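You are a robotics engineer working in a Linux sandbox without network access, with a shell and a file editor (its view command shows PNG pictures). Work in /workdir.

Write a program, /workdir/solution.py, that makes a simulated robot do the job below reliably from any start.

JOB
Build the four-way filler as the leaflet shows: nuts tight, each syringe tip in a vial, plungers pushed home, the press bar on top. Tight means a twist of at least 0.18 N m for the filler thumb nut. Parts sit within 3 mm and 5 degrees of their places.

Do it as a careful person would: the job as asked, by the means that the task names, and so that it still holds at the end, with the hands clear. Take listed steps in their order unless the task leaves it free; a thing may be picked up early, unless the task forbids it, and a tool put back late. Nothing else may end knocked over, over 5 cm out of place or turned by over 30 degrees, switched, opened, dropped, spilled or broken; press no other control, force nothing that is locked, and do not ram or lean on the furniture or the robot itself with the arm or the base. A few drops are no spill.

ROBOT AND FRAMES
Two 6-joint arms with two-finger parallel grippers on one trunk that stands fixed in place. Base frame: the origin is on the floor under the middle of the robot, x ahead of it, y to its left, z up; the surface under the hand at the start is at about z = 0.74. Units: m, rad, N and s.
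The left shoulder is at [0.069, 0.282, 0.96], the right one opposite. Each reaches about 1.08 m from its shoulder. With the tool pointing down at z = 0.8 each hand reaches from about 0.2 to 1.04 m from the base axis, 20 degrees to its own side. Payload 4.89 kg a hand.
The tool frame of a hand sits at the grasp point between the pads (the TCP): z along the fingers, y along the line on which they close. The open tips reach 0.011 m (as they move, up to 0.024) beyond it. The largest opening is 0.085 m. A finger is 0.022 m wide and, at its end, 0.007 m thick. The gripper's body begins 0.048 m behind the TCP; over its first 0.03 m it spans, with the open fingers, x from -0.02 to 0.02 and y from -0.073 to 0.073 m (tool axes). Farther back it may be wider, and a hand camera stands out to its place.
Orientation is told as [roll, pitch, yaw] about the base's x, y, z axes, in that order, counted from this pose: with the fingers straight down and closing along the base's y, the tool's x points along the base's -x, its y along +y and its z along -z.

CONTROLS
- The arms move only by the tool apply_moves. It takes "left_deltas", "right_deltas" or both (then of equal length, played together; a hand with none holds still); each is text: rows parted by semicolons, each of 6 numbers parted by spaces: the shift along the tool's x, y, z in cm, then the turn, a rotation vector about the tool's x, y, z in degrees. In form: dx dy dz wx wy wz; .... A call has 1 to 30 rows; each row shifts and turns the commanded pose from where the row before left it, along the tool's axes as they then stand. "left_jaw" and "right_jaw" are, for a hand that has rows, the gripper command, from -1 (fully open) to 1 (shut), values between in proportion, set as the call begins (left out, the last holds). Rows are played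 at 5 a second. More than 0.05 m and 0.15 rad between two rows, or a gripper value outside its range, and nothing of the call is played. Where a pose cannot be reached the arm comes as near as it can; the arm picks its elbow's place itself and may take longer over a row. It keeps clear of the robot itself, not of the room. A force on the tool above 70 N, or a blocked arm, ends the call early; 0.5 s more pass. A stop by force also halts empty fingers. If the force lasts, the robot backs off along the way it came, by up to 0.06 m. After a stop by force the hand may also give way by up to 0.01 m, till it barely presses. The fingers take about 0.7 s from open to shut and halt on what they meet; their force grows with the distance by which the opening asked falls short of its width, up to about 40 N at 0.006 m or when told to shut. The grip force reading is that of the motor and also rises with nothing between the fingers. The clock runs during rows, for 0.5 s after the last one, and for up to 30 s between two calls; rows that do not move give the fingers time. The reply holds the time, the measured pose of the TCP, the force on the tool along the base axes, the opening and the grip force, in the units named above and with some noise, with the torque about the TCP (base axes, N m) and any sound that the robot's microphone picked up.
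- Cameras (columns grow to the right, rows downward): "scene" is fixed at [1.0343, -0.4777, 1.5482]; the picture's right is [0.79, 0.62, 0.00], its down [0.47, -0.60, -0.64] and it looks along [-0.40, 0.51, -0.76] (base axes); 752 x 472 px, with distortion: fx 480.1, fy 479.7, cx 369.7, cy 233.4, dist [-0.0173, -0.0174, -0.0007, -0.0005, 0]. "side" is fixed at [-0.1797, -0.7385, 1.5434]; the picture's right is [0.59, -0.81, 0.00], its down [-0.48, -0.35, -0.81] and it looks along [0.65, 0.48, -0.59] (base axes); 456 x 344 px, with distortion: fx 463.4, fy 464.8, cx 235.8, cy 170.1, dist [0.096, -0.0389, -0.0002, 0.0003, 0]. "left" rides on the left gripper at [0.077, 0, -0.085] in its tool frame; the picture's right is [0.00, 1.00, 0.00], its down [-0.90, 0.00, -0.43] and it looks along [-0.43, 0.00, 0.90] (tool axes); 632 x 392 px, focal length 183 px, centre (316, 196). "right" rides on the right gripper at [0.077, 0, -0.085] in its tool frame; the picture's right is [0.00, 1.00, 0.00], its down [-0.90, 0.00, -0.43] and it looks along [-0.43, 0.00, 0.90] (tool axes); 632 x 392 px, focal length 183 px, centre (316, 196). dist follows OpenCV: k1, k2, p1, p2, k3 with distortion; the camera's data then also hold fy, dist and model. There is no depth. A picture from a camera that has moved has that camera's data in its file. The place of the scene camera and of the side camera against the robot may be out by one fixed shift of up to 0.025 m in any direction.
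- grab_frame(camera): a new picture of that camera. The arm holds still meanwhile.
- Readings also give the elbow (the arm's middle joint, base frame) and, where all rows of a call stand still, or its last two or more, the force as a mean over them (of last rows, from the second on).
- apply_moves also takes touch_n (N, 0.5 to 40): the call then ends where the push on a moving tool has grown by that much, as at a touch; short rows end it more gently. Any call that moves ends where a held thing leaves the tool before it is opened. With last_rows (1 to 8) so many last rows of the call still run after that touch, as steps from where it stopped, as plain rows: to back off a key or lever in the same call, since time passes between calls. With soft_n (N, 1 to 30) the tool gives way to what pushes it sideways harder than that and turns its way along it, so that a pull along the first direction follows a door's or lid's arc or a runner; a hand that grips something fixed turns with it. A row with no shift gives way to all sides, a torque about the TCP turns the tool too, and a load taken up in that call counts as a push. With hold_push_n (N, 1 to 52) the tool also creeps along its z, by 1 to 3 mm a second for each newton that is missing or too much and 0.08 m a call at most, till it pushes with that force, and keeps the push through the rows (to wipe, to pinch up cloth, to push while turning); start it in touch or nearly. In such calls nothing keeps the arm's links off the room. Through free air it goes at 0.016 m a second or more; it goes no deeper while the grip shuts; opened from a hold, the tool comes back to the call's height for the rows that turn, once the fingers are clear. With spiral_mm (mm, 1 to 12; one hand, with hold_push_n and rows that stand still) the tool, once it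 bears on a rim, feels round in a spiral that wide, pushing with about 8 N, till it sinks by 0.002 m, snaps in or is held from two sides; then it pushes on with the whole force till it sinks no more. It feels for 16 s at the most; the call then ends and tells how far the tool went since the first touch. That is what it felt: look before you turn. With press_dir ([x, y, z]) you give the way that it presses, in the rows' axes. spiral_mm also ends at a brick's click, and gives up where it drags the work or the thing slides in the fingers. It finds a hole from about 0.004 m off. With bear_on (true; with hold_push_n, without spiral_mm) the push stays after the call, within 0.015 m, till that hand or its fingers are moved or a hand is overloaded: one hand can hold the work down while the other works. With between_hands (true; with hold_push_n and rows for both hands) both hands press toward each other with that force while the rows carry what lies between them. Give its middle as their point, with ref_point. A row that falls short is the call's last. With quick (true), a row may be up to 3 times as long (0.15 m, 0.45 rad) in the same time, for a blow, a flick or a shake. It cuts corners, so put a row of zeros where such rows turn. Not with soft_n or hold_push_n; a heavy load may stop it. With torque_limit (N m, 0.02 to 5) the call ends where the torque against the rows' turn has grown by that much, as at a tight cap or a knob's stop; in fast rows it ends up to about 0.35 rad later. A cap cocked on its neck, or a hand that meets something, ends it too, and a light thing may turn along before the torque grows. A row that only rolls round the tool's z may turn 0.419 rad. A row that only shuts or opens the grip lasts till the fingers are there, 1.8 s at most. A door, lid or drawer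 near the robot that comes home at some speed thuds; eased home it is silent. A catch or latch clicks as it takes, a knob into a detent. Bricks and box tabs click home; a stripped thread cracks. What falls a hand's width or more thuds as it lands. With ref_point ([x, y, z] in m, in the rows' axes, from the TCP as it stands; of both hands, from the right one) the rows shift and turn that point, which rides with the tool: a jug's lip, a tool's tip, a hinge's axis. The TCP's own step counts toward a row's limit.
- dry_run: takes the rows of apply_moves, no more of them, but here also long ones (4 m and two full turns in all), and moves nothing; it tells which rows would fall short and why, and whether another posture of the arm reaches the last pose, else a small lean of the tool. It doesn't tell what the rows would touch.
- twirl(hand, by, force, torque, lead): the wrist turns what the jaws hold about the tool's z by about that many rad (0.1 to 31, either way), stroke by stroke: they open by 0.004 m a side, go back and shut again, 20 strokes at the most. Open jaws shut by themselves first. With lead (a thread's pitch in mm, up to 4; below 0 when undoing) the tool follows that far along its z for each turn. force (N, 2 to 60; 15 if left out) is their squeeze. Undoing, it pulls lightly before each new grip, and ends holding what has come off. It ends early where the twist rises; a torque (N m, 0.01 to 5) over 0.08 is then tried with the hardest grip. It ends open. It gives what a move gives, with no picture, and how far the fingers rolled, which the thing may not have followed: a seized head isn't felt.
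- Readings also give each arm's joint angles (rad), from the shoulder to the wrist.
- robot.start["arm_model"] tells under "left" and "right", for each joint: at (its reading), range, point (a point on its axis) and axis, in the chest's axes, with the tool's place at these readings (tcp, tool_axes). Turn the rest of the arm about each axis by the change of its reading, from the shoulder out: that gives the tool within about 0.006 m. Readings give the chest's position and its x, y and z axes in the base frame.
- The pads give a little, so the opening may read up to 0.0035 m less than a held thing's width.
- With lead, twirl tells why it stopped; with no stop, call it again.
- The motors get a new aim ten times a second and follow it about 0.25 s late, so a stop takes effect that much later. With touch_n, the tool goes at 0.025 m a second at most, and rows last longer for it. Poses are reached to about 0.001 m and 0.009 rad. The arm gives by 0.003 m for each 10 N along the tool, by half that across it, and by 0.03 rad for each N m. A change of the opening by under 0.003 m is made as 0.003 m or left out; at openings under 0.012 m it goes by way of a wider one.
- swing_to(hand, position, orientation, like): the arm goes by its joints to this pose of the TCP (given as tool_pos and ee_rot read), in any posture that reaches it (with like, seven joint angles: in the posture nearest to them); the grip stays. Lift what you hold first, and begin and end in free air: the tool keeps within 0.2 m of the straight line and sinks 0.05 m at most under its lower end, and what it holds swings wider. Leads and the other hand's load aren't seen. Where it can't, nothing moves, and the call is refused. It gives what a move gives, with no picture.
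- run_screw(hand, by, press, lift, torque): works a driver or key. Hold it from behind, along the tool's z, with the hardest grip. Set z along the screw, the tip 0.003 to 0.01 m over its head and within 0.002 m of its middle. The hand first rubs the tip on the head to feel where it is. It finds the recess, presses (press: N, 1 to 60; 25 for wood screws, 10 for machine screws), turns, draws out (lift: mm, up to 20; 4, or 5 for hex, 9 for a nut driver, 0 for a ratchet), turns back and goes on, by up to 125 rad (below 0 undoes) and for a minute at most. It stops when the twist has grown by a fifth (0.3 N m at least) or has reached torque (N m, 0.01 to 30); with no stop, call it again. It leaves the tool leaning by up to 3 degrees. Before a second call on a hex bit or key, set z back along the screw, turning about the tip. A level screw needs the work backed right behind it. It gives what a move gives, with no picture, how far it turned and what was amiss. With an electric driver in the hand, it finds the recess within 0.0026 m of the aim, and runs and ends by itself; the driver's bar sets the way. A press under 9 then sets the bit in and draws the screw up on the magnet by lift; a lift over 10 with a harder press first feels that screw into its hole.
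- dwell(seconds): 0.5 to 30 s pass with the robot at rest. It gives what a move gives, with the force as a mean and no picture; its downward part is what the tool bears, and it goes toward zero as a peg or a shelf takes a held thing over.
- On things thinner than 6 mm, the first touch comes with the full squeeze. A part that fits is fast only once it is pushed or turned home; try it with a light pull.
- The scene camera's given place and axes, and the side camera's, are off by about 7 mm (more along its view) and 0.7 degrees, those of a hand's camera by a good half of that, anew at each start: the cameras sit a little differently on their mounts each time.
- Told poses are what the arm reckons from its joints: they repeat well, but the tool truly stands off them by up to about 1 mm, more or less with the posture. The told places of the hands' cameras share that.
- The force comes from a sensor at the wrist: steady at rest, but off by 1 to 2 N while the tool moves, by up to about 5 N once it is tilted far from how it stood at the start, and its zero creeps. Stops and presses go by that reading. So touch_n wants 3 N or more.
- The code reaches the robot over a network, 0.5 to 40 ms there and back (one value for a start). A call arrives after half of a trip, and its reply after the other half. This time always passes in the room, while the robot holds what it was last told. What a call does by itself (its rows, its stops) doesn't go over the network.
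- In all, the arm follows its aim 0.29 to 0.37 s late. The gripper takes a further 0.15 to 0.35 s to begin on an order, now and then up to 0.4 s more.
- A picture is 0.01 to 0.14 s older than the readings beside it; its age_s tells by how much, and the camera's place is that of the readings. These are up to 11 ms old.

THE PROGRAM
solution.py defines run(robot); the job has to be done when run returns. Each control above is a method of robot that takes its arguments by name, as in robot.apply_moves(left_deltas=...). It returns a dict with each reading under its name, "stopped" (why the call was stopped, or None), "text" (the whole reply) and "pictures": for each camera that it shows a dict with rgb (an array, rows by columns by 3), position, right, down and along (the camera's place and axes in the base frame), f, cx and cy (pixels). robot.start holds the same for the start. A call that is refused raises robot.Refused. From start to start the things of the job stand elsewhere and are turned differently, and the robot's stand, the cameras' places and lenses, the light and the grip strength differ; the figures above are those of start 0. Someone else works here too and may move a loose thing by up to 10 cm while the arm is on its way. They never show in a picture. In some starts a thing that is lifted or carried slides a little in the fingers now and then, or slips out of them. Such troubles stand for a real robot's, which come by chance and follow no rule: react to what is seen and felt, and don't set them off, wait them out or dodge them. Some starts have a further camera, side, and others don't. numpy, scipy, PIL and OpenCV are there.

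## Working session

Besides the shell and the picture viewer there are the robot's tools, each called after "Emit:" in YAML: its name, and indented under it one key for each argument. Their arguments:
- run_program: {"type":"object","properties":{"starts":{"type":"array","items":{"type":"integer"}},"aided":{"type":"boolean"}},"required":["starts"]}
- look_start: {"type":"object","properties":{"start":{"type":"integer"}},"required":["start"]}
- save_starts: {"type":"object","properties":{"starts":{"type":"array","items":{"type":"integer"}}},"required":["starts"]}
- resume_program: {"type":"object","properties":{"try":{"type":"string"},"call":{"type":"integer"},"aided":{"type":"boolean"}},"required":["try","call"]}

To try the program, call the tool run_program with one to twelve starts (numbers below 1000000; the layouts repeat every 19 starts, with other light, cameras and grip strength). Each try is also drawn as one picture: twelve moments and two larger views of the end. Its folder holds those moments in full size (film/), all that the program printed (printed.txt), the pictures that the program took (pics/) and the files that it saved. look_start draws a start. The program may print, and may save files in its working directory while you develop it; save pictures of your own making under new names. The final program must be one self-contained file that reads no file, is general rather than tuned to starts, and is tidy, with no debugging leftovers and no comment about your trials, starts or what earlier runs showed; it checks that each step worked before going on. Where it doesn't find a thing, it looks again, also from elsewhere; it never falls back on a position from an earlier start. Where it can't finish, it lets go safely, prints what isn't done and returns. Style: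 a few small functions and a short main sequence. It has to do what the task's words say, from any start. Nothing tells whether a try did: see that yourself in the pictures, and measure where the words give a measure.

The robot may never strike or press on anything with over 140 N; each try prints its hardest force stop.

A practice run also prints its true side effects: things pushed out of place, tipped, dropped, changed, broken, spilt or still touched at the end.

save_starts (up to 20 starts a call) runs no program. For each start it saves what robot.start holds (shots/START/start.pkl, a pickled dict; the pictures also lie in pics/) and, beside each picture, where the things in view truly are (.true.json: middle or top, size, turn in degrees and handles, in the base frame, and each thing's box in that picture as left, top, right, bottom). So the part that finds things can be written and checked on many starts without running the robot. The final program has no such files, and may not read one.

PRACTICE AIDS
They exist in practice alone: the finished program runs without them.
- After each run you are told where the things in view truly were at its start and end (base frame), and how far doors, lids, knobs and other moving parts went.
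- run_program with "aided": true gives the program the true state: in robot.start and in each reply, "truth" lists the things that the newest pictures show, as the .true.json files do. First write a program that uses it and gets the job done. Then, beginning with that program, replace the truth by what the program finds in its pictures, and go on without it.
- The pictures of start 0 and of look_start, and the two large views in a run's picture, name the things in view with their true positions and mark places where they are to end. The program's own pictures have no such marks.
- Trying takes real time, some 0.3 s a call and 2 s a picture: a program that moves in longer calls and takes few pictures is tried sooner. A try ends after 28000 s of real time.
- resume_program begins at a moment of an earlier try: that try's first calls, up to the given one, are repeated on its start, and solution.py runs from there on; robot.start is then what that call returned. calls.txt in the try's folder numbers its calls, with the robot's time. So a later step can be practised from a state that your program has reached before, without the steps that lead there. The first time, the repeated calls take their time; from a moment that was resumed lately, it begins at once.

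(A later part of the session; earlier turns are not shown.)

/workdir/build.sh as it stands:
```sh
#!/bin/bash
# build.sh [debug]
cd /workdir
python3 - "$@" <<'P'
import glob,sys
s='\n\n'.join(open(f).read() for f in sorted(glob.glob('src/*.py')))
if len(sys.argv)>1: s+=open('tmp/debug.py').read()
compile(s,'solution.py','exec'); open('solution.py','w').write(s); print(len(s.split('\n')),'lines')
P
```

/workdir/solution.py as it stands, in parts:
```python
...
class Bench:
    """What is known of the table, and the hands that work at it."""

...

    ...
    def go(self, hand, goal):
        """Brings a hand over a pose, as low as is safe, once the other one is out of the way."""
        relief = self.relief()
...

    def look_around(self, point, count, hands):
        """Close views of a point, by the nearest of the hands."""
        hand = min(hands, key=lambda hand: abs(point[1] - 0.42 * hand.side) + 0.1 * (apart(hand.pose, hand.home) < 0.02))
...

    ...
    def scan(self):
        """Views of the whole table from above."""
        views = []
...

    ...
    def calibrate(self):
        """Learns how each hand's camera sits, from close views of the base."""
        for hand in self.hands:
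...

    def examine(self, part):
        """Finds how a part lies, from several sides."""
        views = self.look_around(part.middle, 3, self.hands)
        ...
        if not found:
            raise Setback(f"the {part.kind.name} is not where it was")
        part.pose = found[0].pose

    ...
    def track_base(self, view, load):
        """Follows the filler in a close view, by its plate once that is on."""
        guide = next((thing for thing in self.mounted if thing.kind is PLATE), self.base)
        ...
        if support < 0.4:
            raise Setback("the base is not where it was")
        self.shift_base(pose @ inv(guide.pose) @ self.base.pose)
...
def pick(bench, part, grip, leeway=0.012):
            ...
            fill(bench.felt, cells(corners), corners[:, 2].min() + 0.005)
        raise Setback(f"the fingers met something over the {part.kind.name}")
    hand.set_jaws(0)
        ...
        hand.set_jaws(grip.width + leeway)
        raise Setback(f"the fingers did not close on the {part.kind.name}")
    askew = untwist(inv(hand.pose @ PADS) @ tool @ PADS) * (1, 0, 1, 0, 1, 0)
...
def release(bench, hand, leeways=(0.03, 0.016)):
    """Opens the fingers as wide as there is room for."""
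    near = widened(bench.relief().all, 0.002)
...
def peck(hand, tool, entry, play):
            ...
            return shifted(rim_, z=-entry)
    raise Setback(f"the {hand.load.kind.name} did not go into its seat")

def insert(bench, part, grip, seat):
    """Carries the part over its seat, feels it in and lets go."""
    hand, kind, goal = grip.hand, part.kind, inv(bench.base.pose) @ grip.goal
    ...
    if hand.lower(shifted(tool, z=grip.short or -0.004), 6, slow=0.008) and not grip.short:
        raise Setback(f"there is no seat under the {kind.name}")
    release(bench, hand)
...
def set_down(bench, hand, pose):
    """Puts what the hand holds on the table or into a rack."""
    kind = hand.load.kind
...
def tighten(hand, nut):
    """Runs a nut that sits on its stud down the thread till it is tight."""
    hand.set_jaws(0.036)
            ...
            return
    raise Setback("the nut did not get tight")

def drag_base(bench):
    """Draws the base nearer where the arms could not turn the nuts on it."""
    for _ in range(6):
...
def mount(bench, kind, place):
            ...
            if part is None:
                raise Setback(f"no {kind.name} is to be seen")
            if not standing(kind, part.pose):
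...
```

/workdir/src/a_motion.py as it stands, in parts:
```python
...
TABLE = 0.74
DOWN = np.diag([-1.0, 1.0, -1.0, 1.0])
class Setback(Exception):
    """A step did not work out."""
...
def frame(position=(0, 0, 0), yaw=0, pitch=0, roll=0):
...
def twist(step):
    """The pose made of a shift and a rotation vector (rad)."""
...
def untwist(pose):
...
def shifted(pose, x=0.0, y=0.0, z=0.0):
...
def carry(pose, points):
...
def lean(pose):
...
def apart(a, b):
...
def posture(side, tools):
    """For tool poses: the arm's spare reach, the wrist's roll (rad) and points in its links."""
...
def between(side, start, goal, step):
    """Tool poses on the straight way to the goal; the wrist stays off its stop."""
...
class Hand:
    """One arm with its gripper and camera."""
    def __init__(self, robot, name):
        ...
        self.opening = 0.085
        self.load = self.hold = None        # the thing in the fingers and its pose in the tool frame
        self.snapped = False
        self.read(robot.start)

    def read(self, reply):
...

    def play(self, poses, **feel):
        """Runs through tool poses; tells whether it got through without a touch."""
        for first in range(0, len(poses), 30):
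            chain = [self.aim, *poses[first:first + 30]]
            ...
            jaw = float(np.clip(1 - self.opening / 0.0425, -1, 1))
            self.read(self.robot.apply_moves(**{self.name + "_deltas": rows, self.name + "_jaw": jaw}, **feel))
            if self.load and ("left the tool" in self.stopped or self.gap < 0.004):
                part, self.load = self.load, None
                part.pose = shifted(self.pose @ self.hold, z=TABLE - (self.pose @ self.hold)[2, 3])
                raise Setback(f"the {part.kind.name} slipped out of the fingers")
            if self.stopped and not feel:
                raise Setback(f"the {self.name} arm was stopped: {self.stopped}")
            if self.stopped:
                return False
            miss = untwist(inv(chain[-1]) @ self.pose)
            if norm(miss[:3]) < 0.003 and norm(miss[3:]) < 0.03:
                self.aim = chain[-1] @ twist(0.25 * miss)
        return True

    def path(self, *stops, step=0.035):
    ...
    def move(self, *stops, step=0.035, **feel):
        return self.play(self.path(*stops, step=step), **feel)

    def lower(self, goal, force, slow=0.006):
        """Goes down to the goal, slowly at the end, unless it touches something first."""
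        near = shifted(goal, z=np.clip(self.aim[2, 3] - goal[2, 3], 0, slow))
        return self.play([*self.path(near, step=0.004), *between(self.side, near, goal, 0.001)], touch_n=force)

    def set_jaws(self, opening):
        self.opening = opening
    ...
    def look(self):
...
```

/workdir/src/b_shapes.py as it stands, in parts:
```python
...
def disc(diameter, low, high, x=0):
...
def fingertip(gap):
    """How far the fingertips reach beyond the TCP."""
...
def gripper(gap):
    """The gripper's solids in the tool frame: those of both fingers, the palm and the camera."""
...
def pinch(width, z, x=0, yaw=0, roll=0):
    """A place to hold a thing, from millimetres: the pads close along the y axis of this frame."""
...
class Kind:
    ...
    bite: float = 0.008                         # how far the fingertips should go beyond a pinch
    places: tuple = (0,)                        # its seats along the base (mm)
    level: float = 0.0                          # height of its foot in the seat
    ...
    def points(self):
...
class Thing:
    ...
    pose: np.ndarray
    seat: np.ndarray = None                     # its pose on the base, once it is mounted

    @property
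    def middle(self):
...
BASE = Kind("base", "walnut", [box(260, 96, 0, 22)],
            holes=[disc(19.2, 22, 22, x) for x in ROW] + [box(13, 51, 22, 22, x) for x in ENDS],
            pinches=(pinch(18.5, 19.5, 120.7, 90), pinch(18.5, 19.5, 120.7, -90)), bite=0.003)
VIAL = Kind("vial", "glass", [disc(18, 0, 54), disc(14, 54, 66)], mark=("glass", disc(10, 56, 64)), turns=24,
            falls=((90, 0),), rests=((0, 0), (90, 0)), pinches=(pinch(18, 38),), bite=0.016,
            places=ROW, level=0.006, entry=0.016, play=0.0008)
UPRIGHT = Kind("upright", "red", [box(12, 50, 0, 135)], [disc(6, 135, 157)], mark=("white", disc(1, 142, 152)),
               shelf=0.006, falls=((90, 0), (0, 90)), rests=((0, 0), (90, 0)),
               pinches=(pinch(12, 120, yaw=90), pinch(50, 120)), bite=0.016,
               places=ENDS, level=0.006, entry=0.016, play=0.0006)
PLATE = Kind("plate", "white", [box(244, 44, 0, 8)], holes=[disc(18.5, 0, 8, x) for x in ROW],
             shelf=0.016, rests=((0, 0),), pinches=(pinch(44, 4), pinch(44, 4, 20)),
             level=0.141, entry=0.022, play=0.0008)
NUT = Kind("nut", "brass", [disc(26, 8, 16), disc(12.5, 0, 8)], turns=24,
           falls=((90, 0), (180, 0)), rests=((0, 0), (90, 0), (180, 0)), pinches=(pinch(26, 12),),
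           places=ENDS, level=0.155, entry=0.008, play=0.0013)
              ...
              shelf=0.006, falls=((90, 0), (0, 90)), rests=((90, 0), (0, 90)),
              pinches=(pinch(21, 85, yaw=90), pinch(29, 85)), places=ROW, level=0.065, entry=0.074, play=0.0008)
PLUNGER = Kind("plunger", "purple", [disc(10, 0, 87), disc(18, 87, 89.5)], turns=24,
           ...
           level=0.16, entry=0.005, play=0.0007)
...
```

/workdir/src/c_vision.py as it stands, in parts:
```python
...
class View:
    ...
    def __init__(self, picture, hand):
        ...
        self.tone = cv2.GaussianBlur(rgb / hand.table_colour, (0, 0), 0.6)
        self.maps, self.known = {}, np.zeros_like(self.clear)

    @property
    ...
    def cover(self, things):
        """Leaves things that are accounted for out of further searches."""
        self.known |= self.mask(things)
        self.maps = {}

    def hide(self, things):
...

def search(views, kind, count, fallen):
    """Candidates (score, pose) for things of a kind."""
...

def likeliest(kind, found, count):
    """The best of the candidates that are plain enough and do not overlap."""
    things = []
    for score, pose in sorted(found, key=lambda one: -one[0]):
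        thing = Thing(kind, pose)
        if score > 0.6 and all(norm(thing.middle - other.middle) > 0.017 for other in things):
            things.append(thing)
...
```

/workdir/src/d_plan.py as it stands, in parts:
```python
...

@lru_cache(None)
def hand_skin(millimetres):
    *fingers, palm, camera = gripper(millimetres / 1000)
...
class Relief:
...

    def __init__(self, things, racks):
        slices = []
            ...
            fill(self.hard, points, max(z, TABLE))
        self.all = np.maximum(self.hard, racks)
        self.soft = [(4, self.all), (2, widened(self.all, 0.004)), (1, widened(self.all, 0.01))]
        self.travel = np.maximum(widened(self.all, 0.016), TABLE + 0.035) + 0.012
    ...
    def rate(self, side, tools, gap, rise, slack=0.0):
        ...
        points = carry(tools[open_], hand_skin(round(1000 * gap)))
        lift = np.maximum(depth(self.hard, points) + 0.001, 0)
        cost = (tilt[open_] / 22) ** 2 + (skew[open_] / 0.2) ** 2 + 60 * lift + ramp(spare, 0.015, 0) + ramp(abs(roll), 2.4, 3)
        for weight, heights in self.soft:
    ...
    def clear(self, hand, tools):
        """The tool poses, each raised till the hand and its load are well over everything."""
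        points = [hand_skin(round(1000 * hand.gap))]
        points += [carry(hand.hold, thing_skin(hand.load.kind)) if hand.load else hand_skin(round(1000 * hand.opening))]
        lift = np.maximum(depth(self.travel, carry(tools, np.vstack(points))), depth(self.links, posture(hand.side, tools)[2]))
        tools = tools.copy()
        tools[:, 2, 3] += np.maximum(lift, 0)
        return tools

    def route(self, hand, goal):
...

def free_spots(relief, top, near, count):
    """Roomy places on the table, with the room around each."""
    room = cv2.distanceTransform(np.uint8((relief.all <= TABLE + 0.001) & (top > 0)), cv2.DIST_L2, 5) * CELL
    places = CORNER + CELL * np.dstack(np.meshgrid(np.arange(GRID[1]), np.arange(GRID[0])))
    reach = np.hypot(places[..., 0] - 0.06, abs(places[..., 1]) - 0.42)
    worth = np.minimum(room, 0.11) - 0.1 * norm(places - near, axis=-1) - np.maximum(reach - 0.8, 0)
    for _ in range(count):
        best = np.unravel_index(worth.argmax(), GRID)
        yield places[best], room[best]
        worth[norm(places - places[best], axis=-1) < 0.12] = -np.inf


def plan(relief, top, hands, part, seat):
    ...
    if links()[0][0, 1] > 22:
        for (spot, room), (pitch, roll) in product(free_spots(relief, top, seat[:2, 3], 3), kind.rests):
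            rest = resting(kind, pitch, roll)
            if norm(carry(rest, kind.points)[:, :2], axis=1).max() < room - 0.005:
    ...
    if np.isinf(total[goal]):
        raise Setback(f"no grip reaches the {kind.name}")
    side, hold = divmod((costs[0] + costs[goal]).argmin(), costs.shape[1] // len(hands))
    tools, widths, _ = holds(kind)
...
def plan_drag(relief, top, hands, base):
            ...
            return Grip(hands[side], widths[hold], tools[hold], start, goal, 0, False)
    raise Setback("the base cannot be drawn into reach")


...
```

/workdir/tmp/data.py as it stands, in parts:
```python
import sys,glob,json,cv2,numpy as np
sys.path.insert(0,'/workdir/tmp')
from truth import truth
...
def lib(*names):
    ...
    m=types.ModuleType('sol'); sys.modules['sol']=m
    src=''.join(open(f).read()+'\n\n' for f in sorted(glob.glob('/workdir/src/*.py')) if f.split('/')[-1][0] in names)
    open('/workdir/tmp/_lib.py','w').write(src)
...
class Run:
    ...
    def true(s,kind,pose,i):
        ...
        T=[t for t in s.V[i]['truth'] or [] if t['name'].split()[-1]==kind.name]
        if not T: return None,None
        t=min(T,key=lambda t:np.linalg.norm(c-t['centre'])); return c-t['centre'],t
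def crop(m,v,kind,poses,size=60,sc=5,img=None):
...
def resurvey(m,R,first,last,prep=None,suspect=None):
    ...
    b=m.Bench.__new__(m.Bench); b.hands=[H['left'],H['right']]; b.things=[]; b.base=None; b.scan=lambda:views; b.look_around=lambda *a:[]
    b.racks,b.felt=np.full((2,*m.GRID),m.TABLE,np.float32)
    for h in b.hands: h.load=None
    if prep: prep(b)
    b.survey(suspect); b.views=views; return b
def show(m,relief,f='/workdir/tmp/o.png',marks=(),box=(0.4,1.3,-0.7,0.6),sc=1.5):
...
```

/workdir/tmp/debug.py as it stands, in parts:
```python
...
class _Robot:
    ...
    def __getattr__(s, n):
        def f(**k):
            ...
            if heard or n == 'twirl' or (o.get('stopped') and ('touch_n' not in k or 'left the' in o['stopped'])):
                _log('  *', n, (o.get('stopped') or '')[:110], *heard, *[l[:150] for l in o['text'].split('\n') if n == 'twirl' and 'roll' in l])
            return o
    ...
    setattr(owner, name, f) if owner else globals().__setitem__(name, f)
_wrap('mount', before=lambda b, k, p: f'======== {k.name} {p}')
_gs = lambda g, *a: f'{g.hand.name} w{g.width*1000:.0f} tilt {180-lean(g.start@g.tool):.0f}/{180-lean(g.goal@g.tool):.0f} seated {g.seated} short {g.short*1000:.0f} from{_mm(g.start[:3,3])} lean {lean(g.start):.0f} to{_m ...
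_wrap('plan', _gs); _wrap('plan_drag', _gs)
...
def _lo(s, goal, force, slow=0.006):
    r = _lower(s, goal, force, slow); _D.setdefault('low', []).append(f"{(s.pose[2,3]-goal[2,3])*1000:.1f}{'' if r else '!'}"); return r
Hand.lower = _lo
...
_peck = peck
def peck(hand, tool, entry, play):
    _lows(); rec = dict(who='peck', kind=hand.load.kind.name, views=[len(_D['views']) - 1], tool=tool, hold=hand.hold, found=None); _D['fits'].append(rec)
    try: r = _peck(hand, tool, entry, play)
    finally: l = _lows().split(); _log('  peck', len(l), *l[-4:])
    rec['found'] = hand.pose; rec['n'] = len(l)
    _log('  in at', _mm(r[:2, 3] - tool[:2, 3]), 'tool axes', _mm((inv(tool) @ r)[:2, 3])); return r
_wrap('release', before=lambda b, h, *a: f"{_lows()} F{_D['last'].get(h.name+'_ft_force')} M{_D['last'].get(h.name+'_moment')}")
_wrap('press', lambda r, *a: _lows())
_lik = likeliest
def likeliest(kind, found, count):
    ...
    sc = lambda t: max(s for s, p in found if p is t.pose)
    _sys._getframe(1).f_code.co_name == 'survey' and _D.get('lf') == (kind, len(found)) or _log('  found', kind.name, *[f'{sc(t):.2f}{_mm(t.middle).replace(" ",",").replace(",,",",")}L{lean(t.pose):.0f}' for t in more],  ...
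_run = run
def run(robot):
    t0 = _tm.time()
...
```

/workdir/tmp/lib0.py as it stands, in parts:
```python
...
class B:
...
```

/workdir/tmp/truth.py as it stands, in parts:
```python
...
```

```bash
cd /workdir && cp -r src tmp/src_025 && python3 - <<'E'
def edit(p,*pairs):
    p='/workdir/src/'+p; s=open(p).read()
    for a,b in pairs:
        assert s.count(a)==1,(p,a,s.count(a)); s=s.replace(a,b)
    open(p,'w').write(s)
edit('a_motion.py',
('''        self.load = self.hold = None        # the thing in the fingers and its pose in the tool frame
''','''        self.load = self.hold = None        # the thing in the fingers and its pose in the tool frame
        self.origin = None                  # where that thing was taken from
'''),
('''    def play(self, poses, **feel):
        """Runs through tool poses; tells whether it got through without a touch."""
''','''    def call(self, control, **arguments):
        try:
            self.read(control(**arguments))
        except self.robot.Refused as refusal:
            raise Setback(f"the {self.name} arm refused a move: {refusal}") from refusal

    def play(self, poses, **feel):
        """Runs through tool poses; with a way to feel, only up to a touch."""
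'''),
('''            self.read(self.robot.apply_moves(**{self.name + "_deltas": rows, self.name + "_jaw": jaw}, **feel))
''','''            self.call(self.robot.apply_moves, **{self.name + "_deltas": rows, self.name + "_jaw": jaw}, **feel)
'''),
('''                part, self.load = self.load, None
                part.pose = shifted(self.pose @ self.hold, z=TABLE - (self.pose @ self.hold)[2, 3])
''','''                part, self.load = self.load, None
                part.pose = self.pose @ self.hold
'''),
('''            if self.stopped:
                return False
''','''            if self.stopped:
                return
'''),
('''                self.aim = chain[-1] @ twist(0.25 * miss)
        return True
''','''                self.aim = chain[-1] @ twist(0.25 * miss)
'''),
('''        return self.play(self.path(*stops, step=step), **feel)
''','''        self.play(self.path(*stops, step=step), **feel)
'''),
('''        """Goes down to the goal, slowly at the end, unless it touches something first."""
''','''        """Goes down to the goal, slowly at the end; returns how far over it a touch has stopped it."""
'''),
('''        return self.play([*self.path(near, step=0.004), *between(self.side, near, goal, 0.001)], touch_n=force)
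''','''        self.play([*self.path(near, step=0.004), *between(self.side, near, goal, 0.001)], touch_n=force)
        return self.pose[2, 3] - goal[2, 3]
'''))
edit('b_shapes.py',
('pinches=(pinch(21, 85, yaw=90), pinch(29, 85))','pinches=(pinch(29, 85), pinch(21, 85, yaw=90))'))
edit('c_vision.py',
('''        self.maps, self.known = {}, np.zeros_like(self.clear)
''','''        self.cover([])
'''),
('''        """Leaves things that are accounted for out of further searches."""
        self.known |= self.mask(things)
        self.maps = {}
''','''        """Leaves these things, which are accounted for, out of further searches."""
        self.known, self.maps = self.mask(things), {}
'''))
edit('d_plan.py',
('''    def __init__(self, things, racks):''','''    def __init__(self, things, racks, felt):'''),
('''        self.all = np.maximum(self.hard, racks)
''','''        self.hard = np.maximum(self.hard, felt)
        self.all = np.maximum(self.hard, racks)
'''),
('''        lift = np.maximum(depth(self.hard, points) + 0.001, 0)
''','''        lift = np.maximum(depth(self.hard, points) + (0.002 if slack else 0.001), 0)
'''),
('''        points = [hand_skin(round(1000 * hand.gap))]
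        points += [carry(hand.hold, thing_skin(hand.load.kind)) if hand.load else hand_skin(round(1000 * hand.opening))]
        lift = np.maximum(depth(self.travel, carry(tools, np.vstack(points))), depth(self.links, posture(hand.side, tools)[2]))
        tools = tools.copy()
        tools[:, 2, 3] += np.maximum(lift, 0)
        return tools
''','''        lifts = [depth(self.travel, carry(tools, hand_skin(round(1000 * gap)))) for gap in (hand.gap, hand.opening)]
        lifts.append(depth(self.links, posture(hand.side, tools)[2]))
        if hand.load:
            kind = hand.load.kind
            lifts.append(depth(self.travel, carry(tools @ hand.hold, thing_skin(kind))) + kind.slide)
        tools = tools.copy()
        tools[:, 2, 3] += np.maximum(np.max(lifts, axis=0), 0)
        return tools
'''),
('''def free_spots(relief, top, near, count):
    """Roomy places on the table, with the room around each."""
''','''def free_spots(relief, top, kind, *points):
    """Places on the table near these points with room for a thing, and the room around each."""
'''),
('''    worth = np.minimum(room, 0.11) - 0.1 * norm(places - near, axis=-1) - np.maximum(reach - 0.8, 0)
    for _ in range(count):
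        best = np.unravel_index(worth.argmax(), GRID)
        yield places[best], room[best]
        worth[norm(places - places[best], axis=-1) < 0.12] = -np.inf
''','''    worth = np.minimum(room, np.ptp(kind.points, axis=0).max() / 2 + 0.04) - np.maximum(reach - 0.75, 0)
    for point in points:
        best = np.unravel_index((worth - 0.1 * norm(places - point, axis=-1)).argmax(), GRID)
        yield places[best], room[best]
        worth[norm(places - places[best], axis=-1) < 0.12] = -np.inf
'''),
('''        for (spot, room), (pitch, roll) in product(free_spots(relief, top, seat[:2, 3], 3), kind.rests):
''','''        spots = free_spots(relief, top, kind, *[part.pose[:2, 3], seat[:2, 3]] * 2)
        for (spot, room), (pitch, roll) in product(spots, kind.rests):
'''),
('''        raise Setback(f"no grip reaches the {kind.name}")
''','''        return None
'''),
('''    raise Setback("the base cannot be drawn into reach")
''','''    return None
'''))
edit('b_shapes.py',
('''    places: tuple = (0,) ''','''    slide: float = 0.005                        # how far it may slide in the fingers, to be left free under it
    places: tuple = (0,) '''),
('''pinches=(pinch(18, 38),), bite=0.016,''','''pinches=(pinch(18, 38),), bite=0.016, slide=0.018,'''),
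('''pinch(50, 120)), bite=0.016,''','''pinch(50, 120)), bite=0.016, slide=0.022,'''))
E
cat > src/e_job.py <<'E'
# ------------------------------------------------------------------ the bench

class Bench:
    """What is known of the table, and the hands that work at it."""

    def __init__(self, robot):
        self.hands = [Hand(robot, "left"), Hand(robot, "right")]
        self.things, self.base, self.top = [], None, None
        self.racks, self.felt = np.full((2, *GRID), TABLE, np.float32)
        self.calibrated = False
        self.part = self.seat = None        # the part in work and the seat meant for it
        self.phantoms = []                  # finds that a closer look did not bear out

    @property
    def mounted(self):
        return [thing for thing in self.things if thing.seat is not None]

    def vacant(self):
        """The kinds and seats that are still to be filled, in the leaflet's order."""
        return [(kind, frame((place / 1000, 0, kind.level))) for kind in PARTS
                for place in kind.places[sum(thing.kind is kind for thing in self.mounted):]]

    def relief(self, *without):
        gone = [*without, *(hand.load for hand in self.hands)]
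        return Relief([thing for thing in self.things if thing not in gone], self.racks, self.felt)

    def rise(self, hand):
        hand.move(self.relief().clear(hand, hand.aim[None])[0])

    def go(self, hand, goal):
        """Brings a hand over a pose, as low as is safe, once the other one is out of the way."""
        relief = self.relief()
        for other in self.hands:
            if other is not hand and apart(other.pose, other.home) > 0.02:
                other.move(*relief.route(other, other.home))
        hand.move(*relief.route(hand, goal))

    def look_around(self, point, count, hands):
        """Close views of a point, by the nearest of the hands."""
        hand = min(hands, key=lambda hand: abs(point[1] - 0.42 * hand.side) + 0.1 * (apart(hand.pose, hand.home) < 0.02))
        hand.opening, views = 0.085, []
        for tool in viewpoints(self.relief(), hand, point, count):
            self.go(hand, tool)
            views.append(hand.look())
        return views

    def scan(self):
        """Views of the whole table from above."""
        views = []
        for hand in self.hands:
            hand.opening = 0.085
            stations = [(x, y) for y, order in ((0.48, 1), (0.28, -1), (0.08, 1)) for x in (0.5, 0.69, 0.89)[::order]]
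            for x, y in stations:
                self.go(hand, frame((x, y * hand.side, 1.035), pitch=-15 * (x > 0.8)) @ DOWN)
                views.append(hand.look())
        return views

    def survey(self):
        """Finds everything that is not mounted yet; looks closely where the part in work was last."""
        views = []
        if self.part:
            self.part.pose = shifted(self.part.pose, z=-max(headroom(self.relief(self.part), self.part), 0))
            views = self.look_around(self.part.middle, 3, self.hands)
        views += self.scan()
        self.identify(views)
        if not self.calibrated:
            self.calibrate()
            self.identify(views)

    def calibrate(self):
        """Learns how each hand's camera sits, from close views of the base."""
        for hand in self.hands:
            views = self.look_around(self.base.middle, 5, [hand])
            self.base.pose, support = fit(views, BASE, self.base.pose, LEVEL, reach=6, hands=[hand])
            if support < 0.7:
                raise Setback("the base is not where it was")
        self.calibrated = True

    def identify(self, views):
        """Makes a new list of the things on the table from views of all of it."""
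        def account(*things):
            self.things += things
            for view in views:
                view.cover(self.things)

        mounted, self.things = self.mounted, []
        account()
        self.top, bare = find_table(views)
        account(find_leaflet(views, self.top, bare))
        pose = max(search(views, BASE, 0, False), key=lambda one: one[0])[1]
        if not self.calibrated:
            self.base = Thing(BASE, fit(views, BASE, pose, LEVEL, reach=6, hands=self.hands)[0])
        self.things += [self.base, *mounted]
        pose = pose @ frame(yaw=180 * (pose[:3, 0] @ self.base.pose[:3, 0] < 0))
        if self.calibrated and norm(untwist(inv(pose) @ self.base.pose) * (1, 1, 1, 0, 0, 0.1)) > 0.005:
            self.shift_base(pose)
        account()
        for kind in (PLATE, BAR, UPRIGHT, PLUNGER, BARREL, NUT, VIAL):
            account(*self.find(views, kind, len(kind.places) - sum(thing.kind is kind for thing in mounted)))
        self.racks = find_racks(views)

    def find(self, views, kind, count):
        """So many loose parts of a kind: as they are supplied and, failing that, fallen."""
        if not count:
            return []
        found = search(views, kind, count, False)
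        troubled = self.part and self.part.kind is kind
        if troubled:
            found += [refine(views, kind, pose) for pose in (self.part.pose, self.base.pose @ self.seat)]
        if troubled or len(likeliest(kind, found, count, self.phantoms)) < count:
            found += search(views, kind, count, True)
        return likeliest(kind, found, count, self.phantoms)

    def examine(self, part):
        """Finds how a part lies, from several sides."""
        views = self.look_around(part.middle, 3, self.hands)
        for view in views:
            view.cover([thing for thing in self.things if thing is not part])
        found = [refine(views, part.kind, part.pose)] + search(views, part.kind, -1, False) + search(views, part.kind, -1, True)
        found = likeliest(part.kind, found, 1, [])
        if not found:
            self.phantoms.append(part)
            raise Setback(f"the {part.kind.name} is not where it was")
        part.pose = found[0].pose

    def shift_base(self, pose):
        self.base.pose = pose
        for thing in self.mounted:
            thing.pose = pose @ thing.seat

    def track_base(self, view, load):
        """Follows the filler in a close view, by its plate once that is on."""
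        guide = next((thing for thing in self.mounted if thing.kind is PLATE), self.base)
        view.hide([load] + [thing for thing in self.mounted if thing.middle[2] > guide.middle[2] or thing.kind is BARREL])
        if len(outline(view, guide.kind, guide.pose)[0]) < 25:
            return
        pose, support = fit([view], guide.kind, guide.pose, LEVEL, reach=4)
        if support < 0.4:
            raise Setback("the base is not where it was")
        step = untwist(inv(guide.pose) @ pose)
        self.shift_base(guide.pose @ twist(step if norm(step[:2]) > 0.003 else step / 2) @ inv(guide.pose) @ self.base.pose)


# ------------------------------------------------------------------ handling

LATTICE = sorted((np.array([i + j / 2, j * 0.866]) for i, j in product(range(-5, 6), repeat=2)), key=norm)[:55]
PADS = frame((0, 0, 0.015))


def reach_for(bench, part, grip, leeway):
    """Brings the open fingers around a part, after a last look at it; returns the tool pose of the grip."""
    hand = grip.hand
    hand.opening = grip.width + leeway
    bench.go(hand, grip.start @ grip.tool)
    score, pose = refine([hand.look()], part.kind, grip.start, level=True)
    if score < 0.5 or apart(pose, grip.start) > 0.012:
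        raise Setback(f"the {part.kind.name} is not where it was")
    part.pose, tool = pose, pose @ grip.tool
    hand.move(shifted(tool, z=hand.aim[2, 3] - tool[2, 3]))
    if hand.lower(tool, 5, slow=0.003) > 0.003:
        for finger in gripper(hand.gap)[:2]:
            corners = carry(hand.pose, finger)
            fill(bench.felt, cells(corners), corners[:, 2].min() + 0.002)
        raise Setback(f"the fingers met something over the {part.kind.name}")
    return tool


def pick(bench, part, grip, leeway=0.012):
    """Takes hold of a part."""
    hand, tool = grip.hand, reach_for(bench, part, grip, leeway)
    hand.set_jaws(0)
    if not -0.004 < hand.gap - grip.width < 0.0025:
        bench.phantoms += [part] * (hand.gap < 0.003)
        hand.set_jaws(grip.width + leeway)
        raise Setback(f"the fingers did not close on the {part.kind.name}")
    askew = untwist(inv(hand.pose @ PADS) @ tool @ PADS) * (1, 0, 1, 0, 1, 0)
    hand.load, hand.origin, hand.hold = part, part.pose, PADS @ twist(askew) @ inv(grip.tool @ PADS)


def release(bench, hand, leeways=(0.03, 0.016)):
    """Opens the fingers as wide as there is room for."""
    near = widened(bench.relief().all, 0.002)
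    roomy = [more for more in leeways if depth(near, carry(hand.pose, hand_skin(round(1000 * (hand.gap + more))))) < 0]
    part, hand.load = hand.load, None
    part.pose = hand.pose @ hand.hold
    hand.set_jaws(hand.gap + max(roomy, default=0.008 if leeways else 0.005))


def see_load(hand, view):
    """Finds whether the part sits otherwise in the fingers than it was taken."""
    kind, start = hand.load.kind, hand.pose @ hand.hold
    pose, support = fit([view], kind, start, IN_HAND, hand.pose @ PADS)
    shift = norm(Thing(kind, pose).middle - Thing(kind, start).middle)
    if support > 0.6 and (kind is PLUNGER or lean(hand.origin) > 5 or shift > 0.003):
        hand.hold = inv(hand.pose) @ pose
    hand.load.pose = hand.pose @ hand.hold


def probe(hand, tool, clearance):
    """Steps over to a tool pose at which the part would meet the seat's rim; returns how high over it it stops."""
    over = max(tool[2, 3] + 0.003, hand.aim[2, 3] + clearance)
    hand.move(shifted(hand.aim, z=over - hand.aim[2, 3]), shifted(tool, z=over - tool[2, 3]))
    return hand.lower(shifted(tool, z=-0.0045), 3, slow=0.012 + hand.load.kind.slide) - 0.0045


def peck(hand, goal, entry, play):
    """Feels for the seat around the pose in which the part would be home; returns the tool pose for that."""
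    hold = hand.hold
    for offset in LATTICE:
        height = probe(hand, shifted(goal, *offset * play, entry) @ inv(hold), 0.002 * offset.any())
        if height > 0.003:
            slide = probe(hand, shifted(goal, *0.005 * goal[:2, 0], entry) @ inv(hold), min(entry, 0.02) + 0.003)
            if not -0.003 < slide < 0.045:
                raise Setback(f"something is in the way of the {hand.load.kind.name}")
            hold = hand.hold = inv(hand.pose) @ shifted(hand.pose @ hold, z=-slide)
            height = probe(hand, shifted(goal, *offset * play, entry) @ inv(hold), 0.002)
        if height < -0.003:
            return shifted(goal, *offset * play) @ inv(hold)
    raise Setback(f"the {hand.load.kind.name} did not go into its seat")


def insert(bench, part, grip):
    """Carries the part over its seat, feels it in and lets go."""
    hand, kind, goal = grip.hand, part.kind, inv(bench.base.pose) @ grip.goal
    bench.go(hand, grip.goal @ inv(hand.hold))
    view = hand.look()
    see_load(hand, view)
    if kind is not PLATE:
        bench.track_base(view, part)
    tool = peck(hand, bench.base.pose @ goal, kind.entry, kind.play)
    if hand.lower(shifted(tool, z=grip.short or -0.007), 6, slow=0.011) < 0.003 and not grip.short:
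        raise Setback(f"there is no seat under the {kind.name}")
    release(bench, hand)
    part.pose = bench.base.pose @ bench.seat


def set_down(bench, hand, pose):
    """Puts what the hand holds on the table or into a rack."""
    kind = hand.load.kind
    bench.go(hand, pose @ inv(hand.hold))
    see_load(hand, hand.look())
    racked = standing(kind, pose) and pose[2, 3] > TABLE + 0.003
    tool = peck(hand, pose, 0.026, 0.001) if racked else pose @ inv(hand.hold)
    hand.lower(shifted(tool, z=-0.005), 3, slow=0.009 + kind.slide)
    release(bench, hand)
    bench.rise(hand)


def let_go(bench):
    """Puts back what a hand still holds, or else down on a free spot, and lifts the hands clear."""
    for hand in bench.hands:
        with suppress(Setback):
            if hand.load:
                set_down(bench, hand, hand.origin)
        with suppress(Setback):
            if hand.load:
                kind, held = hand.load.kind, hand.pose @ hand.hold
                spot, _ = next(free_spots(bench.relief(), bench.top, kind, held[:2, 3]))
                set_down(bench, hand, shifted(held, *spot - held[:2, 3], -hover(kind, held)))
        with suppress(Setback):
            if hand.load:
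                release(bench, hand)
            bench.rise(hand)


def press(hand, plunger):
    """Pushes a plunger home with the shut fingertips."""
    top = plunger.pose[:3, 3] + (0, 0, PLUNGER.points[:, 2].max())
    tip = np.array([np.clip(-0.07 * hand.aim[2, 0], -0.011, 0.011), 0, fingertip(0)])
    tool = shifted(hand.aim, *(top - carry(hand.aim, tip[None])[0]))
    hand.snapped = False
    hand.move(shifted(hand.aim, z=tool[2, 3] + 0.02 - hand.aim[2, 3]))
    hand.set_jaws(0)
    hand.move(shifted(tool, z=0.02))
    proud = hand.lower(shifted(tool, z=-0.006), 4, slow=0.011) - 0.006
    for force in (20, 35, 50):
        if proud < -0.003 or hand.snapped:
            break
        hand.play([hand.aim] * 8, hold_push_n=force, press_dir=list(-hand.aim[2, :3]))
        proud = hand.pose[2, 3] - tool[2, 3]
    hand.move(shifted(hand.pose, z=0.02))
    hand.aim = hand.pose
    if not -0.003 < proud < 0.002:
        raise Setback("the plunger is not home")


def tighten(hand, nut):
    """Runs a nut that sits on its stud down the thread till it is tight."""
    hand.set_jaws(0.036)
    hand.move(shifted(hand.aim, *(nut.pose[:2, 3] - hand.aim[:2, 3])))
    for _ in range(6):
        hand.call(hand.robot.twirl, hand=hand.name, by=31, force=15, torque=0.25, lead=1.0)
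        hand.opening = hand.gap
        if "twist" in hand.stopped:
            nut.pose = shifted(nut.pose, z=-0.006)
            return
    raise Setback("the nut did not get tight")


def drag_base(bench):
    """Draws the base nearer where the arms could not turn the nuts on it."""
    for _ in range(6):
        if shortfall(bench.base.pose) < 0.003 or any(thing.kind is UPRIGHT for thing in bench.mounted):
            return
        grip = plan_drag(bench.relief(bench.base, *bench.mounted), bench.top, bench.hands, bench.base.pose)
        if grip is None:
            return
        hand, bench.part = grip.hand, None
        pick(bench, bench.base, grip, leeway=0.005)
        try:
            hand.move(shifted(hand.aim, z=0.0005))
            hand.move(grip.goal @ inv(hand.hold), step=0.008)
            hand.play([hand.aim] * 4, soft_n=1)
        finally:
            if hand.load:
                release(bench, hand, ())
        bench.shift_base(bench.base.pose)
        bench.rise(hand)
        views = bench.look_around(bench.base.middle, 3, [hand])
        pose = max(search(views, BASE, -1, False), key=lambda one: one[0])[1]
        bench.shift_base(pose @ frame(yaw=180 * (pose[:3, 0] @ bench.base.pose[:3, 0] < 0)))


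def choose(bench, kind):
    """The loose part of a kind that is nearest to the seat and can be gripped, and the grip."""
    goal = bench.base.pose @ bench.seat
    loose = [thing for thing in bench.things if thing.kind is kind and thing.seat is None]
    for part in sorted(loose, key=lambda thing: (thing is not bench.part, apart(thing.pose, goal))):
        bench.part = part
        if not standing(kind, part.pose):
            bench.examine(part)
        grip = plan(bench.relief(part), bench.top, bench.hands, part, goal)
        if grip:
            return part, grip
    bench.felt[:] = TABLE
    raise Setback(f"no {kind.name} is within reach" if loose else f"no {kind.name} is to be seen")


def check(bench, hand, part):
    """Lifts the hand off a part that it has mounted and sees that the part stays behind."""
    bench.rise(hand)
    view = hand.look()
    fit([view], part.kind, part.pose, FLAT, floor=part.pose[2, 3] + part.kind.entry)


def mount(bench, kind, seat):
    """Brings a part into its seat, by way of the table where it needs a new grip."""
    bench.seat = seat
    for _ in range(4):
        part, grip = choose(bench, kind)
        pick(bench, part, grip)
        if grip.seated:
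            break
        set_down(bench, grip.hand, grip.goal)
    else:
        raise Setback(f"no grip takes the {kind.name} to its seat")
    insert(bench, part, grip)
    if kind is NUT:
        tighten(grip.hand, part)
    if kind is PLUNGER:
        press(grip.hand, part)
    check(bench, grip.hand, part)
    part.seat, bench.part, bench.felt[:] = inv(bench.base.pose) @ part.pose, None, TABLE


def run(robot):
    bench = Bench(robot)
    setbacks = 0
    while bench.vacant() and setbacks < 10:
        try:
            bench.survey()
            for kind, seat in bench.vacant():
                drag_base(bench)
                mount(bench, kind, seat)
                setbacks = 0
        except Setback as setback:
            print("Setback:", setback)
            setbacks += 1
            let_go(bench)
    for hand in bench.hands:
        with suppress(Setback):
            bench.go(hand, hand.home)
    if bench.vacant():
        print("Not mounted:", ", ".join(kind.name for kind, _ in bench.vacant()))
E
python3 - <<'E'
def edit(p,*pairs):
    p='/workdir/'+p; s=open(p).read()
    for a,b in pairs:
        assert s.count(a)==1,(p,a,s.count(a)); s=s.replace(a,b)
    open(p,'w').write(s)
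edit('src/c_vision.py',
('''def likeliest(kind, found, count):
    """The best of the candidates that are plain enough and do not overlap."""
    things = []
''','''def likeliest(kind, found, count, phantoms):
    """The best of the candidates that are plain enough and overlap neither each other nor a phantom."""
    things, phantoms = [], [thing for thing in phantoms if thing.kind is kind]
'''),
('for other in things):','for other in things + phantoms):'))
edit('src/d_plan.py',
('''@lru_cache(None)
def holds(''','''def headroom(relief, thing):
    """How far a thing can sink before it meets something."""
    return -depth(relief.hard, carry(thing.pose, thing_skin(thing.kind)))


@lru_cache(None)
def holds('''))
edit('tmp/debug.py',
("_wrap('mount', before=lambda b, k, p: f'======== {k.name} {p}')","_wrap('mount', before=lambda b, k, p: f'======== {k.name} {p[0,3]*1000:.0f}')"),
("_gs = lambda g, *a: f'","_gs = lambda g, *a: g and f'"),
("""f"{(s.pose[2,3]-goal[2,3])*1000:.1f}{'' if r else '!'}")""","""f"{r*1000:.1f}{'!' if s.stopped else ''}")"""),
("def peck(hand, tool, entry, play):\n","def peck(hand, goal, entry, play):\n    tool = goal @ inv(hand.hold)\n"),
("_peck(hand, tool, entry, play)","_peck(hand, goal, entry, play)"),
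("_log('  peck', len(l), *l[-4:])","_log('  peck', len(l), *l[:3], '..', *l[3:][-3:])"),
("_mm(r[:2, 3] - tool[:2, 3]), 'tool axes', _mm((inv(tool) @ r)[:2, 3]))","_mm(r[:3, 3] - tool[:3, 3]))"),
("def likeliest(kind, found, count):\n    r = _lik(kind, found, count); more = _lik(kind, found, count + 1)","def likeliest(kind, found, count, ph):\n    r = _lik(kind, found, count, ph); more = _lik(kind, found, count + 1, ph)"),
("co_name == 'survey' and","co_name == 'find' and"),
("_run = run\n","""_plan = plan
def plan(relief, top, hands, part, seat):
    b = _sys._getframe(1).f_locals['bench']; g = _plan(relief, top, hands, part, seat)
    _D['fits'].append(dict(who='plan', kind=part.kind.name, views=[len(_D['views']) - 1], part=b.things.index(part), seat=seat, ok=bool(g), things=[(t.kind.name, t.pose, t.seat) for t in b.things], maps=__import__('zlib').compress(_pk.dumps((b.racks, b.felt, b.top)))))
    return g
_run = run
"""),
("_log('  *', n, (o.get('stopped') or '')[:110], *heard,","_log('  *', n, (o.get('stopped') or '')[:110], *([_mm(o[h+'_tool_pos']) for h in ('left', 'right') if h+'_deltas' in k]), *heard,"),
("> 2500","> 3000"))
E
./build.sh debug && python3 -m pyflakes solution.py 2>&1 | head
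```

```text
1344 lines
python3.13: No module named pyflakes
```

```bash
cd /workdir && cat > tmp/t12.py <<'E'
import sys; sys.path.insert(0,'tmp')
from data import *
m=lib('a','b','c','d'); ims=[]
for d in ('runs/025_start1','runs/025_start12'):
    R=Run(m,d)
    f=[f for f in R.F if f['who']=='track_base' and f['kind']=='plate'][2]; plate=f['pose']; n=f['views'][0]
    vs=[R.view(i) for i in range(n+1,n+22)]
    for x in m.ROW:
        pose=plate@m.frame((x/1000,0,.065-.141)); pts=m.carry(pose,m.disc(10,84,84))
        for k in (3,7):
            b=m.best_views(vs,m.shifted(pose,z=.08),k)
            print(d,x,k,round(m.showing(b,'white',[v.project(pts)[0] for v in b]),2),round(m.refine(b,m.BARREL,pose)[0],2),end=' | ')
        print()
    ims+=[crop(m,v,m.BARREL,[plate@m.frame((-.04,0,.065-.141+.04))][:1],110,2) for v in vs[:3]]
save('tmp/o.png',grid(ims,6))
E
python3 tmp/t12.py
```

```text
runs/025_start1 -60 3 0.43 0.39 | runs/025_start1 -60 7 0.47 0.24 | 
runs/025_start1 -20 3 0.02 -0.12 | runs/025_start1 -20 7 0.15 -0.14 | 
runs/025_start1 20 3 0.0 -0.11 | runs/025_start1 20 7 0.03 -0.08 | 
runs/025_start1 60 3 0.06 0.03 | runs/025_start1 60 7 0.03 -0.02 | 
runs/025_start12 -60 3 0.63 0.39 | runs/025_start12 -60 7 0.65 0.3 | 
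runs/025_start12 -20 3 0.01 -0.08 | runs/025_start12 -20 7 0.01 -0.1 | 
runs/025_start12 20 3 0.03 -0.01 | runs/025_start12 20 7 0.02 -0.06 | 
runs/025_start12 60 3 0.0 0.17 | runs/025_start12 60 7 0.03 -0.01 | 
```

```bash
cd /workdir && cat > tmp/ed.py <<'E'
def edit(p,*pairs):
    p='/workdir/'+p; s=open(p).read()
    for a,b in pairs:
        assert s.count(a)==1,(p,a,s.count(a)); s=s.replace(a,b)
    open(p,'w').write(s)
E
python3 - <<'E'
import sys; sys.path.insert(0,'/workdir/tmp')
from ed import edit
edit('src/b_shapes.py',
('''    seat: np.ndarray = None                     # its pose on the base, once it is mounted
''','''    seat: np.ndarray = None                     # its pose on the base, once it is in its seat
    done: bool = False
'''))
edit('src/c_vision.py',
('''def search(views''','''def in_seat(views, kind, pose):
    """Whether close views show a part in this pose on the filler."""
    if kind is BARREL:                  # its flange hardly shows on the plate, but it fills the hole
        return showing(views, "white", [view.project(carry(pose, disc(10, 84, 84)))[0] for view in views]) > 0.25
    found, support = fit(views, kind, pose, FLAT, floor=pose[2, 3] + kind.entry * standing(kind, pose))
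    return support + plainness(views, kind, found) > 0.7 and norm(untwist(inv(pose) @ found)[:3]) < 0.004


def search(views'''))
edit('src/e_job.py',
('''sum(thing.kind is kind for thing in self.mounted):]]''','''sum(thing.kind is kind and thing.done for thing in self.things):]]'''),
('''        views = []
        if self.part:
            self.part.pose = shifted(self.part.pose, z=-max(headroom(self.relief(self.part), self.part), 0))
            views = self.look_around(self.part.middle, 3, self.hands)
        views += self.scan()
''','''        views = (self.trace(self.part) if self.part else []) + self.scan()
'''),
('''    def calibrate(self):''','''    def trace(self, part):
        """Close views of where a part was last; notes whether it has ended in its seat."""
        home = self.base.pose @ self.seat
        near = apart(part.pose, home) < 0.015
        part.pose = home if near else shifted(part.pose, z=-max(headroom(self.relief(part), part), 0))
        views = self.look_around(part.middle, 3, self.hands)
        part.seat = self.seat if near and in_seat(views, part.kind, home) else None
        return views

    def calibrate(self):'''),
('''        troubled = self.part and self.part.kind is kind
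        if troubled:
            found += [refine(views, kind, pose) for pose in (self.part.pose, self.base.pose @ self.seat)]
''','''        troubled = self.part and self.part.kind is kind and self.part.seat is None
        if troubled:
            found.append(refine(views, kind, self.part.pose))
'''),
('''    part.pose = bench.base.pose @ bench.seat


def set_down''','''    part.pose, part.seat = bench.base.pose @ bench.seat, bench.seat


def set_down'''),
('''            nut.pose = shifted(nut.pose, z=-0.006)
''','''            nut.pose, nut.seat = shifted(nut.pose, z=-0.006), shifted(nut.seat, z=-0.006)
'''),
('''    view = hand.look()
    fit([view], part.kind, part.pose, FLAT, floor=part.pose[2, 3] + part.kind.entry)
''','''    in_seat([hand.look()], part.kind, part.pose)
'''))
s=open('/workdir/src/e_job.py').read()
a=s.index('def mount('); b=s.index('def run(')
s=s[:a]+'''def fetch(bench, kind):
    """Brings a part into its seat, by way of the table where it needs a new grip; returns the hand that did it."""
    for _ in range(4):
        part, grip = choose(bench, kind)
        pick(bench, part, grip)
        if grip.seated:
            insert(bench, part, grip)
            return grip.hand
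        set_down(bench, grip.hand, grip.goal)
    raise Setback(f"no grip takes the {kind.name} to its seat")


def return_to(bench, part):
    """Brings a hand back to a part that is in its seat already."""
    grip = plan(bench.relief(part), bench.top, bench.hands, part, part.pose)
    if grip is None:
        raise Setback(f"the {part.kind.name} is out of reach")
    reach_for(bench, part, grip, 0.01)
    return grip.hand


def mount(bench, kind, seat):
    """Fills one seat, unless a part has ended there already, and makes the part fast."""
    bench.seat = seat
    lodged = bench.part is not None and bench.part.seat is not None
    if not lodged or kind in (NUT, PLUNGER):
        hand = return_to(bench, bench.part) if lodged else fetch(bench, kind)
        if kind is NUT:
            tighten(hand, bench.part)
        if kind is PLUNGER:
            press(hand, bench.part)
        check(bench, hand, bench.part)
    bench.part.done, bench.part, bench.felt[:] = True, None, TABLE


'''+s[b:]
open('/workdir/src/e_job.py','w').write(s)
edit('tmp/debug.py',("_wrap('press', lambda r, *a: _lows())","_wrap('press', lambda r, *a: _lows()); _wrap('in_seat', lambda r, *a: r)"))
E
sed -i 's/        hand, bench.part = grip.hand, None/        hand = grip.hand/' src/e_job.py; ./build.sh debug; sed -i 's/b.racks,b.felt=np.full((2,\*m.GRID),m.TABLE,np.float32)/&; b.calibrated=False; b.part=None; b.phantoms=[]; b.calibrate=lambda:None/; s/b.survey(suspect); b.views/b.identify(views); b.views/' tmp/data.py; cat > tmp/t8.py <<'E'
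import sys,time,resource; sys.path.insert(0,'tmp')
from data import *
m=lib('a','b','c','d','e'); R=Run(m,'runs/025_start9'); t=time.process_time()
b=resurvey(m,R,0,17)
print(len(b.things),'cpu',time.process_time()-t,'MB',resource.getrusage(resource.RUSAGE_SELF).ru_maxrss/1024,[k.name for k,s in b.vacant()])
for k in m.PARTS:
  for p in b.things:
    if p.kind is k:
        t=time.process_time(); g=m.plan(b.relief(p),b.top,b.hands,p,b.base.pose@m.frame((k.places[0]/1000,0,k.level))); print(k.name,g and (g.seated,g.width,round(g.short,3)),round(time.process_time()-t,1),round(m.headroom(b.relief(p),p),3),end='; ')
print(resource.getrusage(resource.RUSAGE_SELF).ru_maxrss/1024)
E
python3 tmp/t8.py
```

```text
1372 lines
20 cpu 12.035731100000001 MB 361.5625 ['vial', 'vial', 'vial', 'vial', 'upright', 'upright', 'plate', 'nut', 'nut', 'barrel', 'barrel', 'barrel', 'barrel', 'plunger', 'plunger', 'plunger', 'plunger', 'bar']
vial (np.True_, np.float64(0.018), np.float64(0.0)) 0.6 -0.0; vial (np.True_, np.float64(0.018), np.float64(0.0)) 0.8 0.0; vial (np.True_, np.float64(0.018), np.float64(0.0)) 0.6 0.0; vial (np.True_, np.float64(0.018), np.float64(0.0)) 0.7 0.0; upright (np.True_, np.float64(0.012), np.float64(0.0)) 0.1 0.006; upright (np.True_, np.float64(0.012), np.float64(0.0)) 0.1 0.006; plate (np.True_, np.float64(0.044), np.float64(0.0)) 0.1 0.017; nut (np.True_, np.float64(0.026), np.float64(0.0)) 0.6 0.002; nut (np.True_, np.float64(0.026), np.float64(0.0)) 0.5 0.008; barrel (np.True_, np.float64(0.029), np.float64(0.0)) 0.1 0.006; barrel (np.True_, np.float64(0.029), np.float64(0.0)) 0.1 0.006; barrel (np.True_, np.float64(0.029), np.float64(0.0)) 0.1 0.006; barrel (np.True_, np.float64(0.029), np.float64(0.0)) 0.1 0.006; plunger (np.True_, np.float64(0.018), np.float64(0.0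)) 0.7 0.006; plunger (np.True_, np.float64(0.018), np.float64(0.0)) 0.6 0.006; plunger (np.True_, np.float64(0.018), np.float64(0.0)) 0.6 0.006; plunger (np.True_, np.float64(0.018), np.float64(0.0)) 0.6 0.006; bar (np.True_, np.float64(0.03), np.float64(0.0)) 0.1 0.0; 361.5625
```

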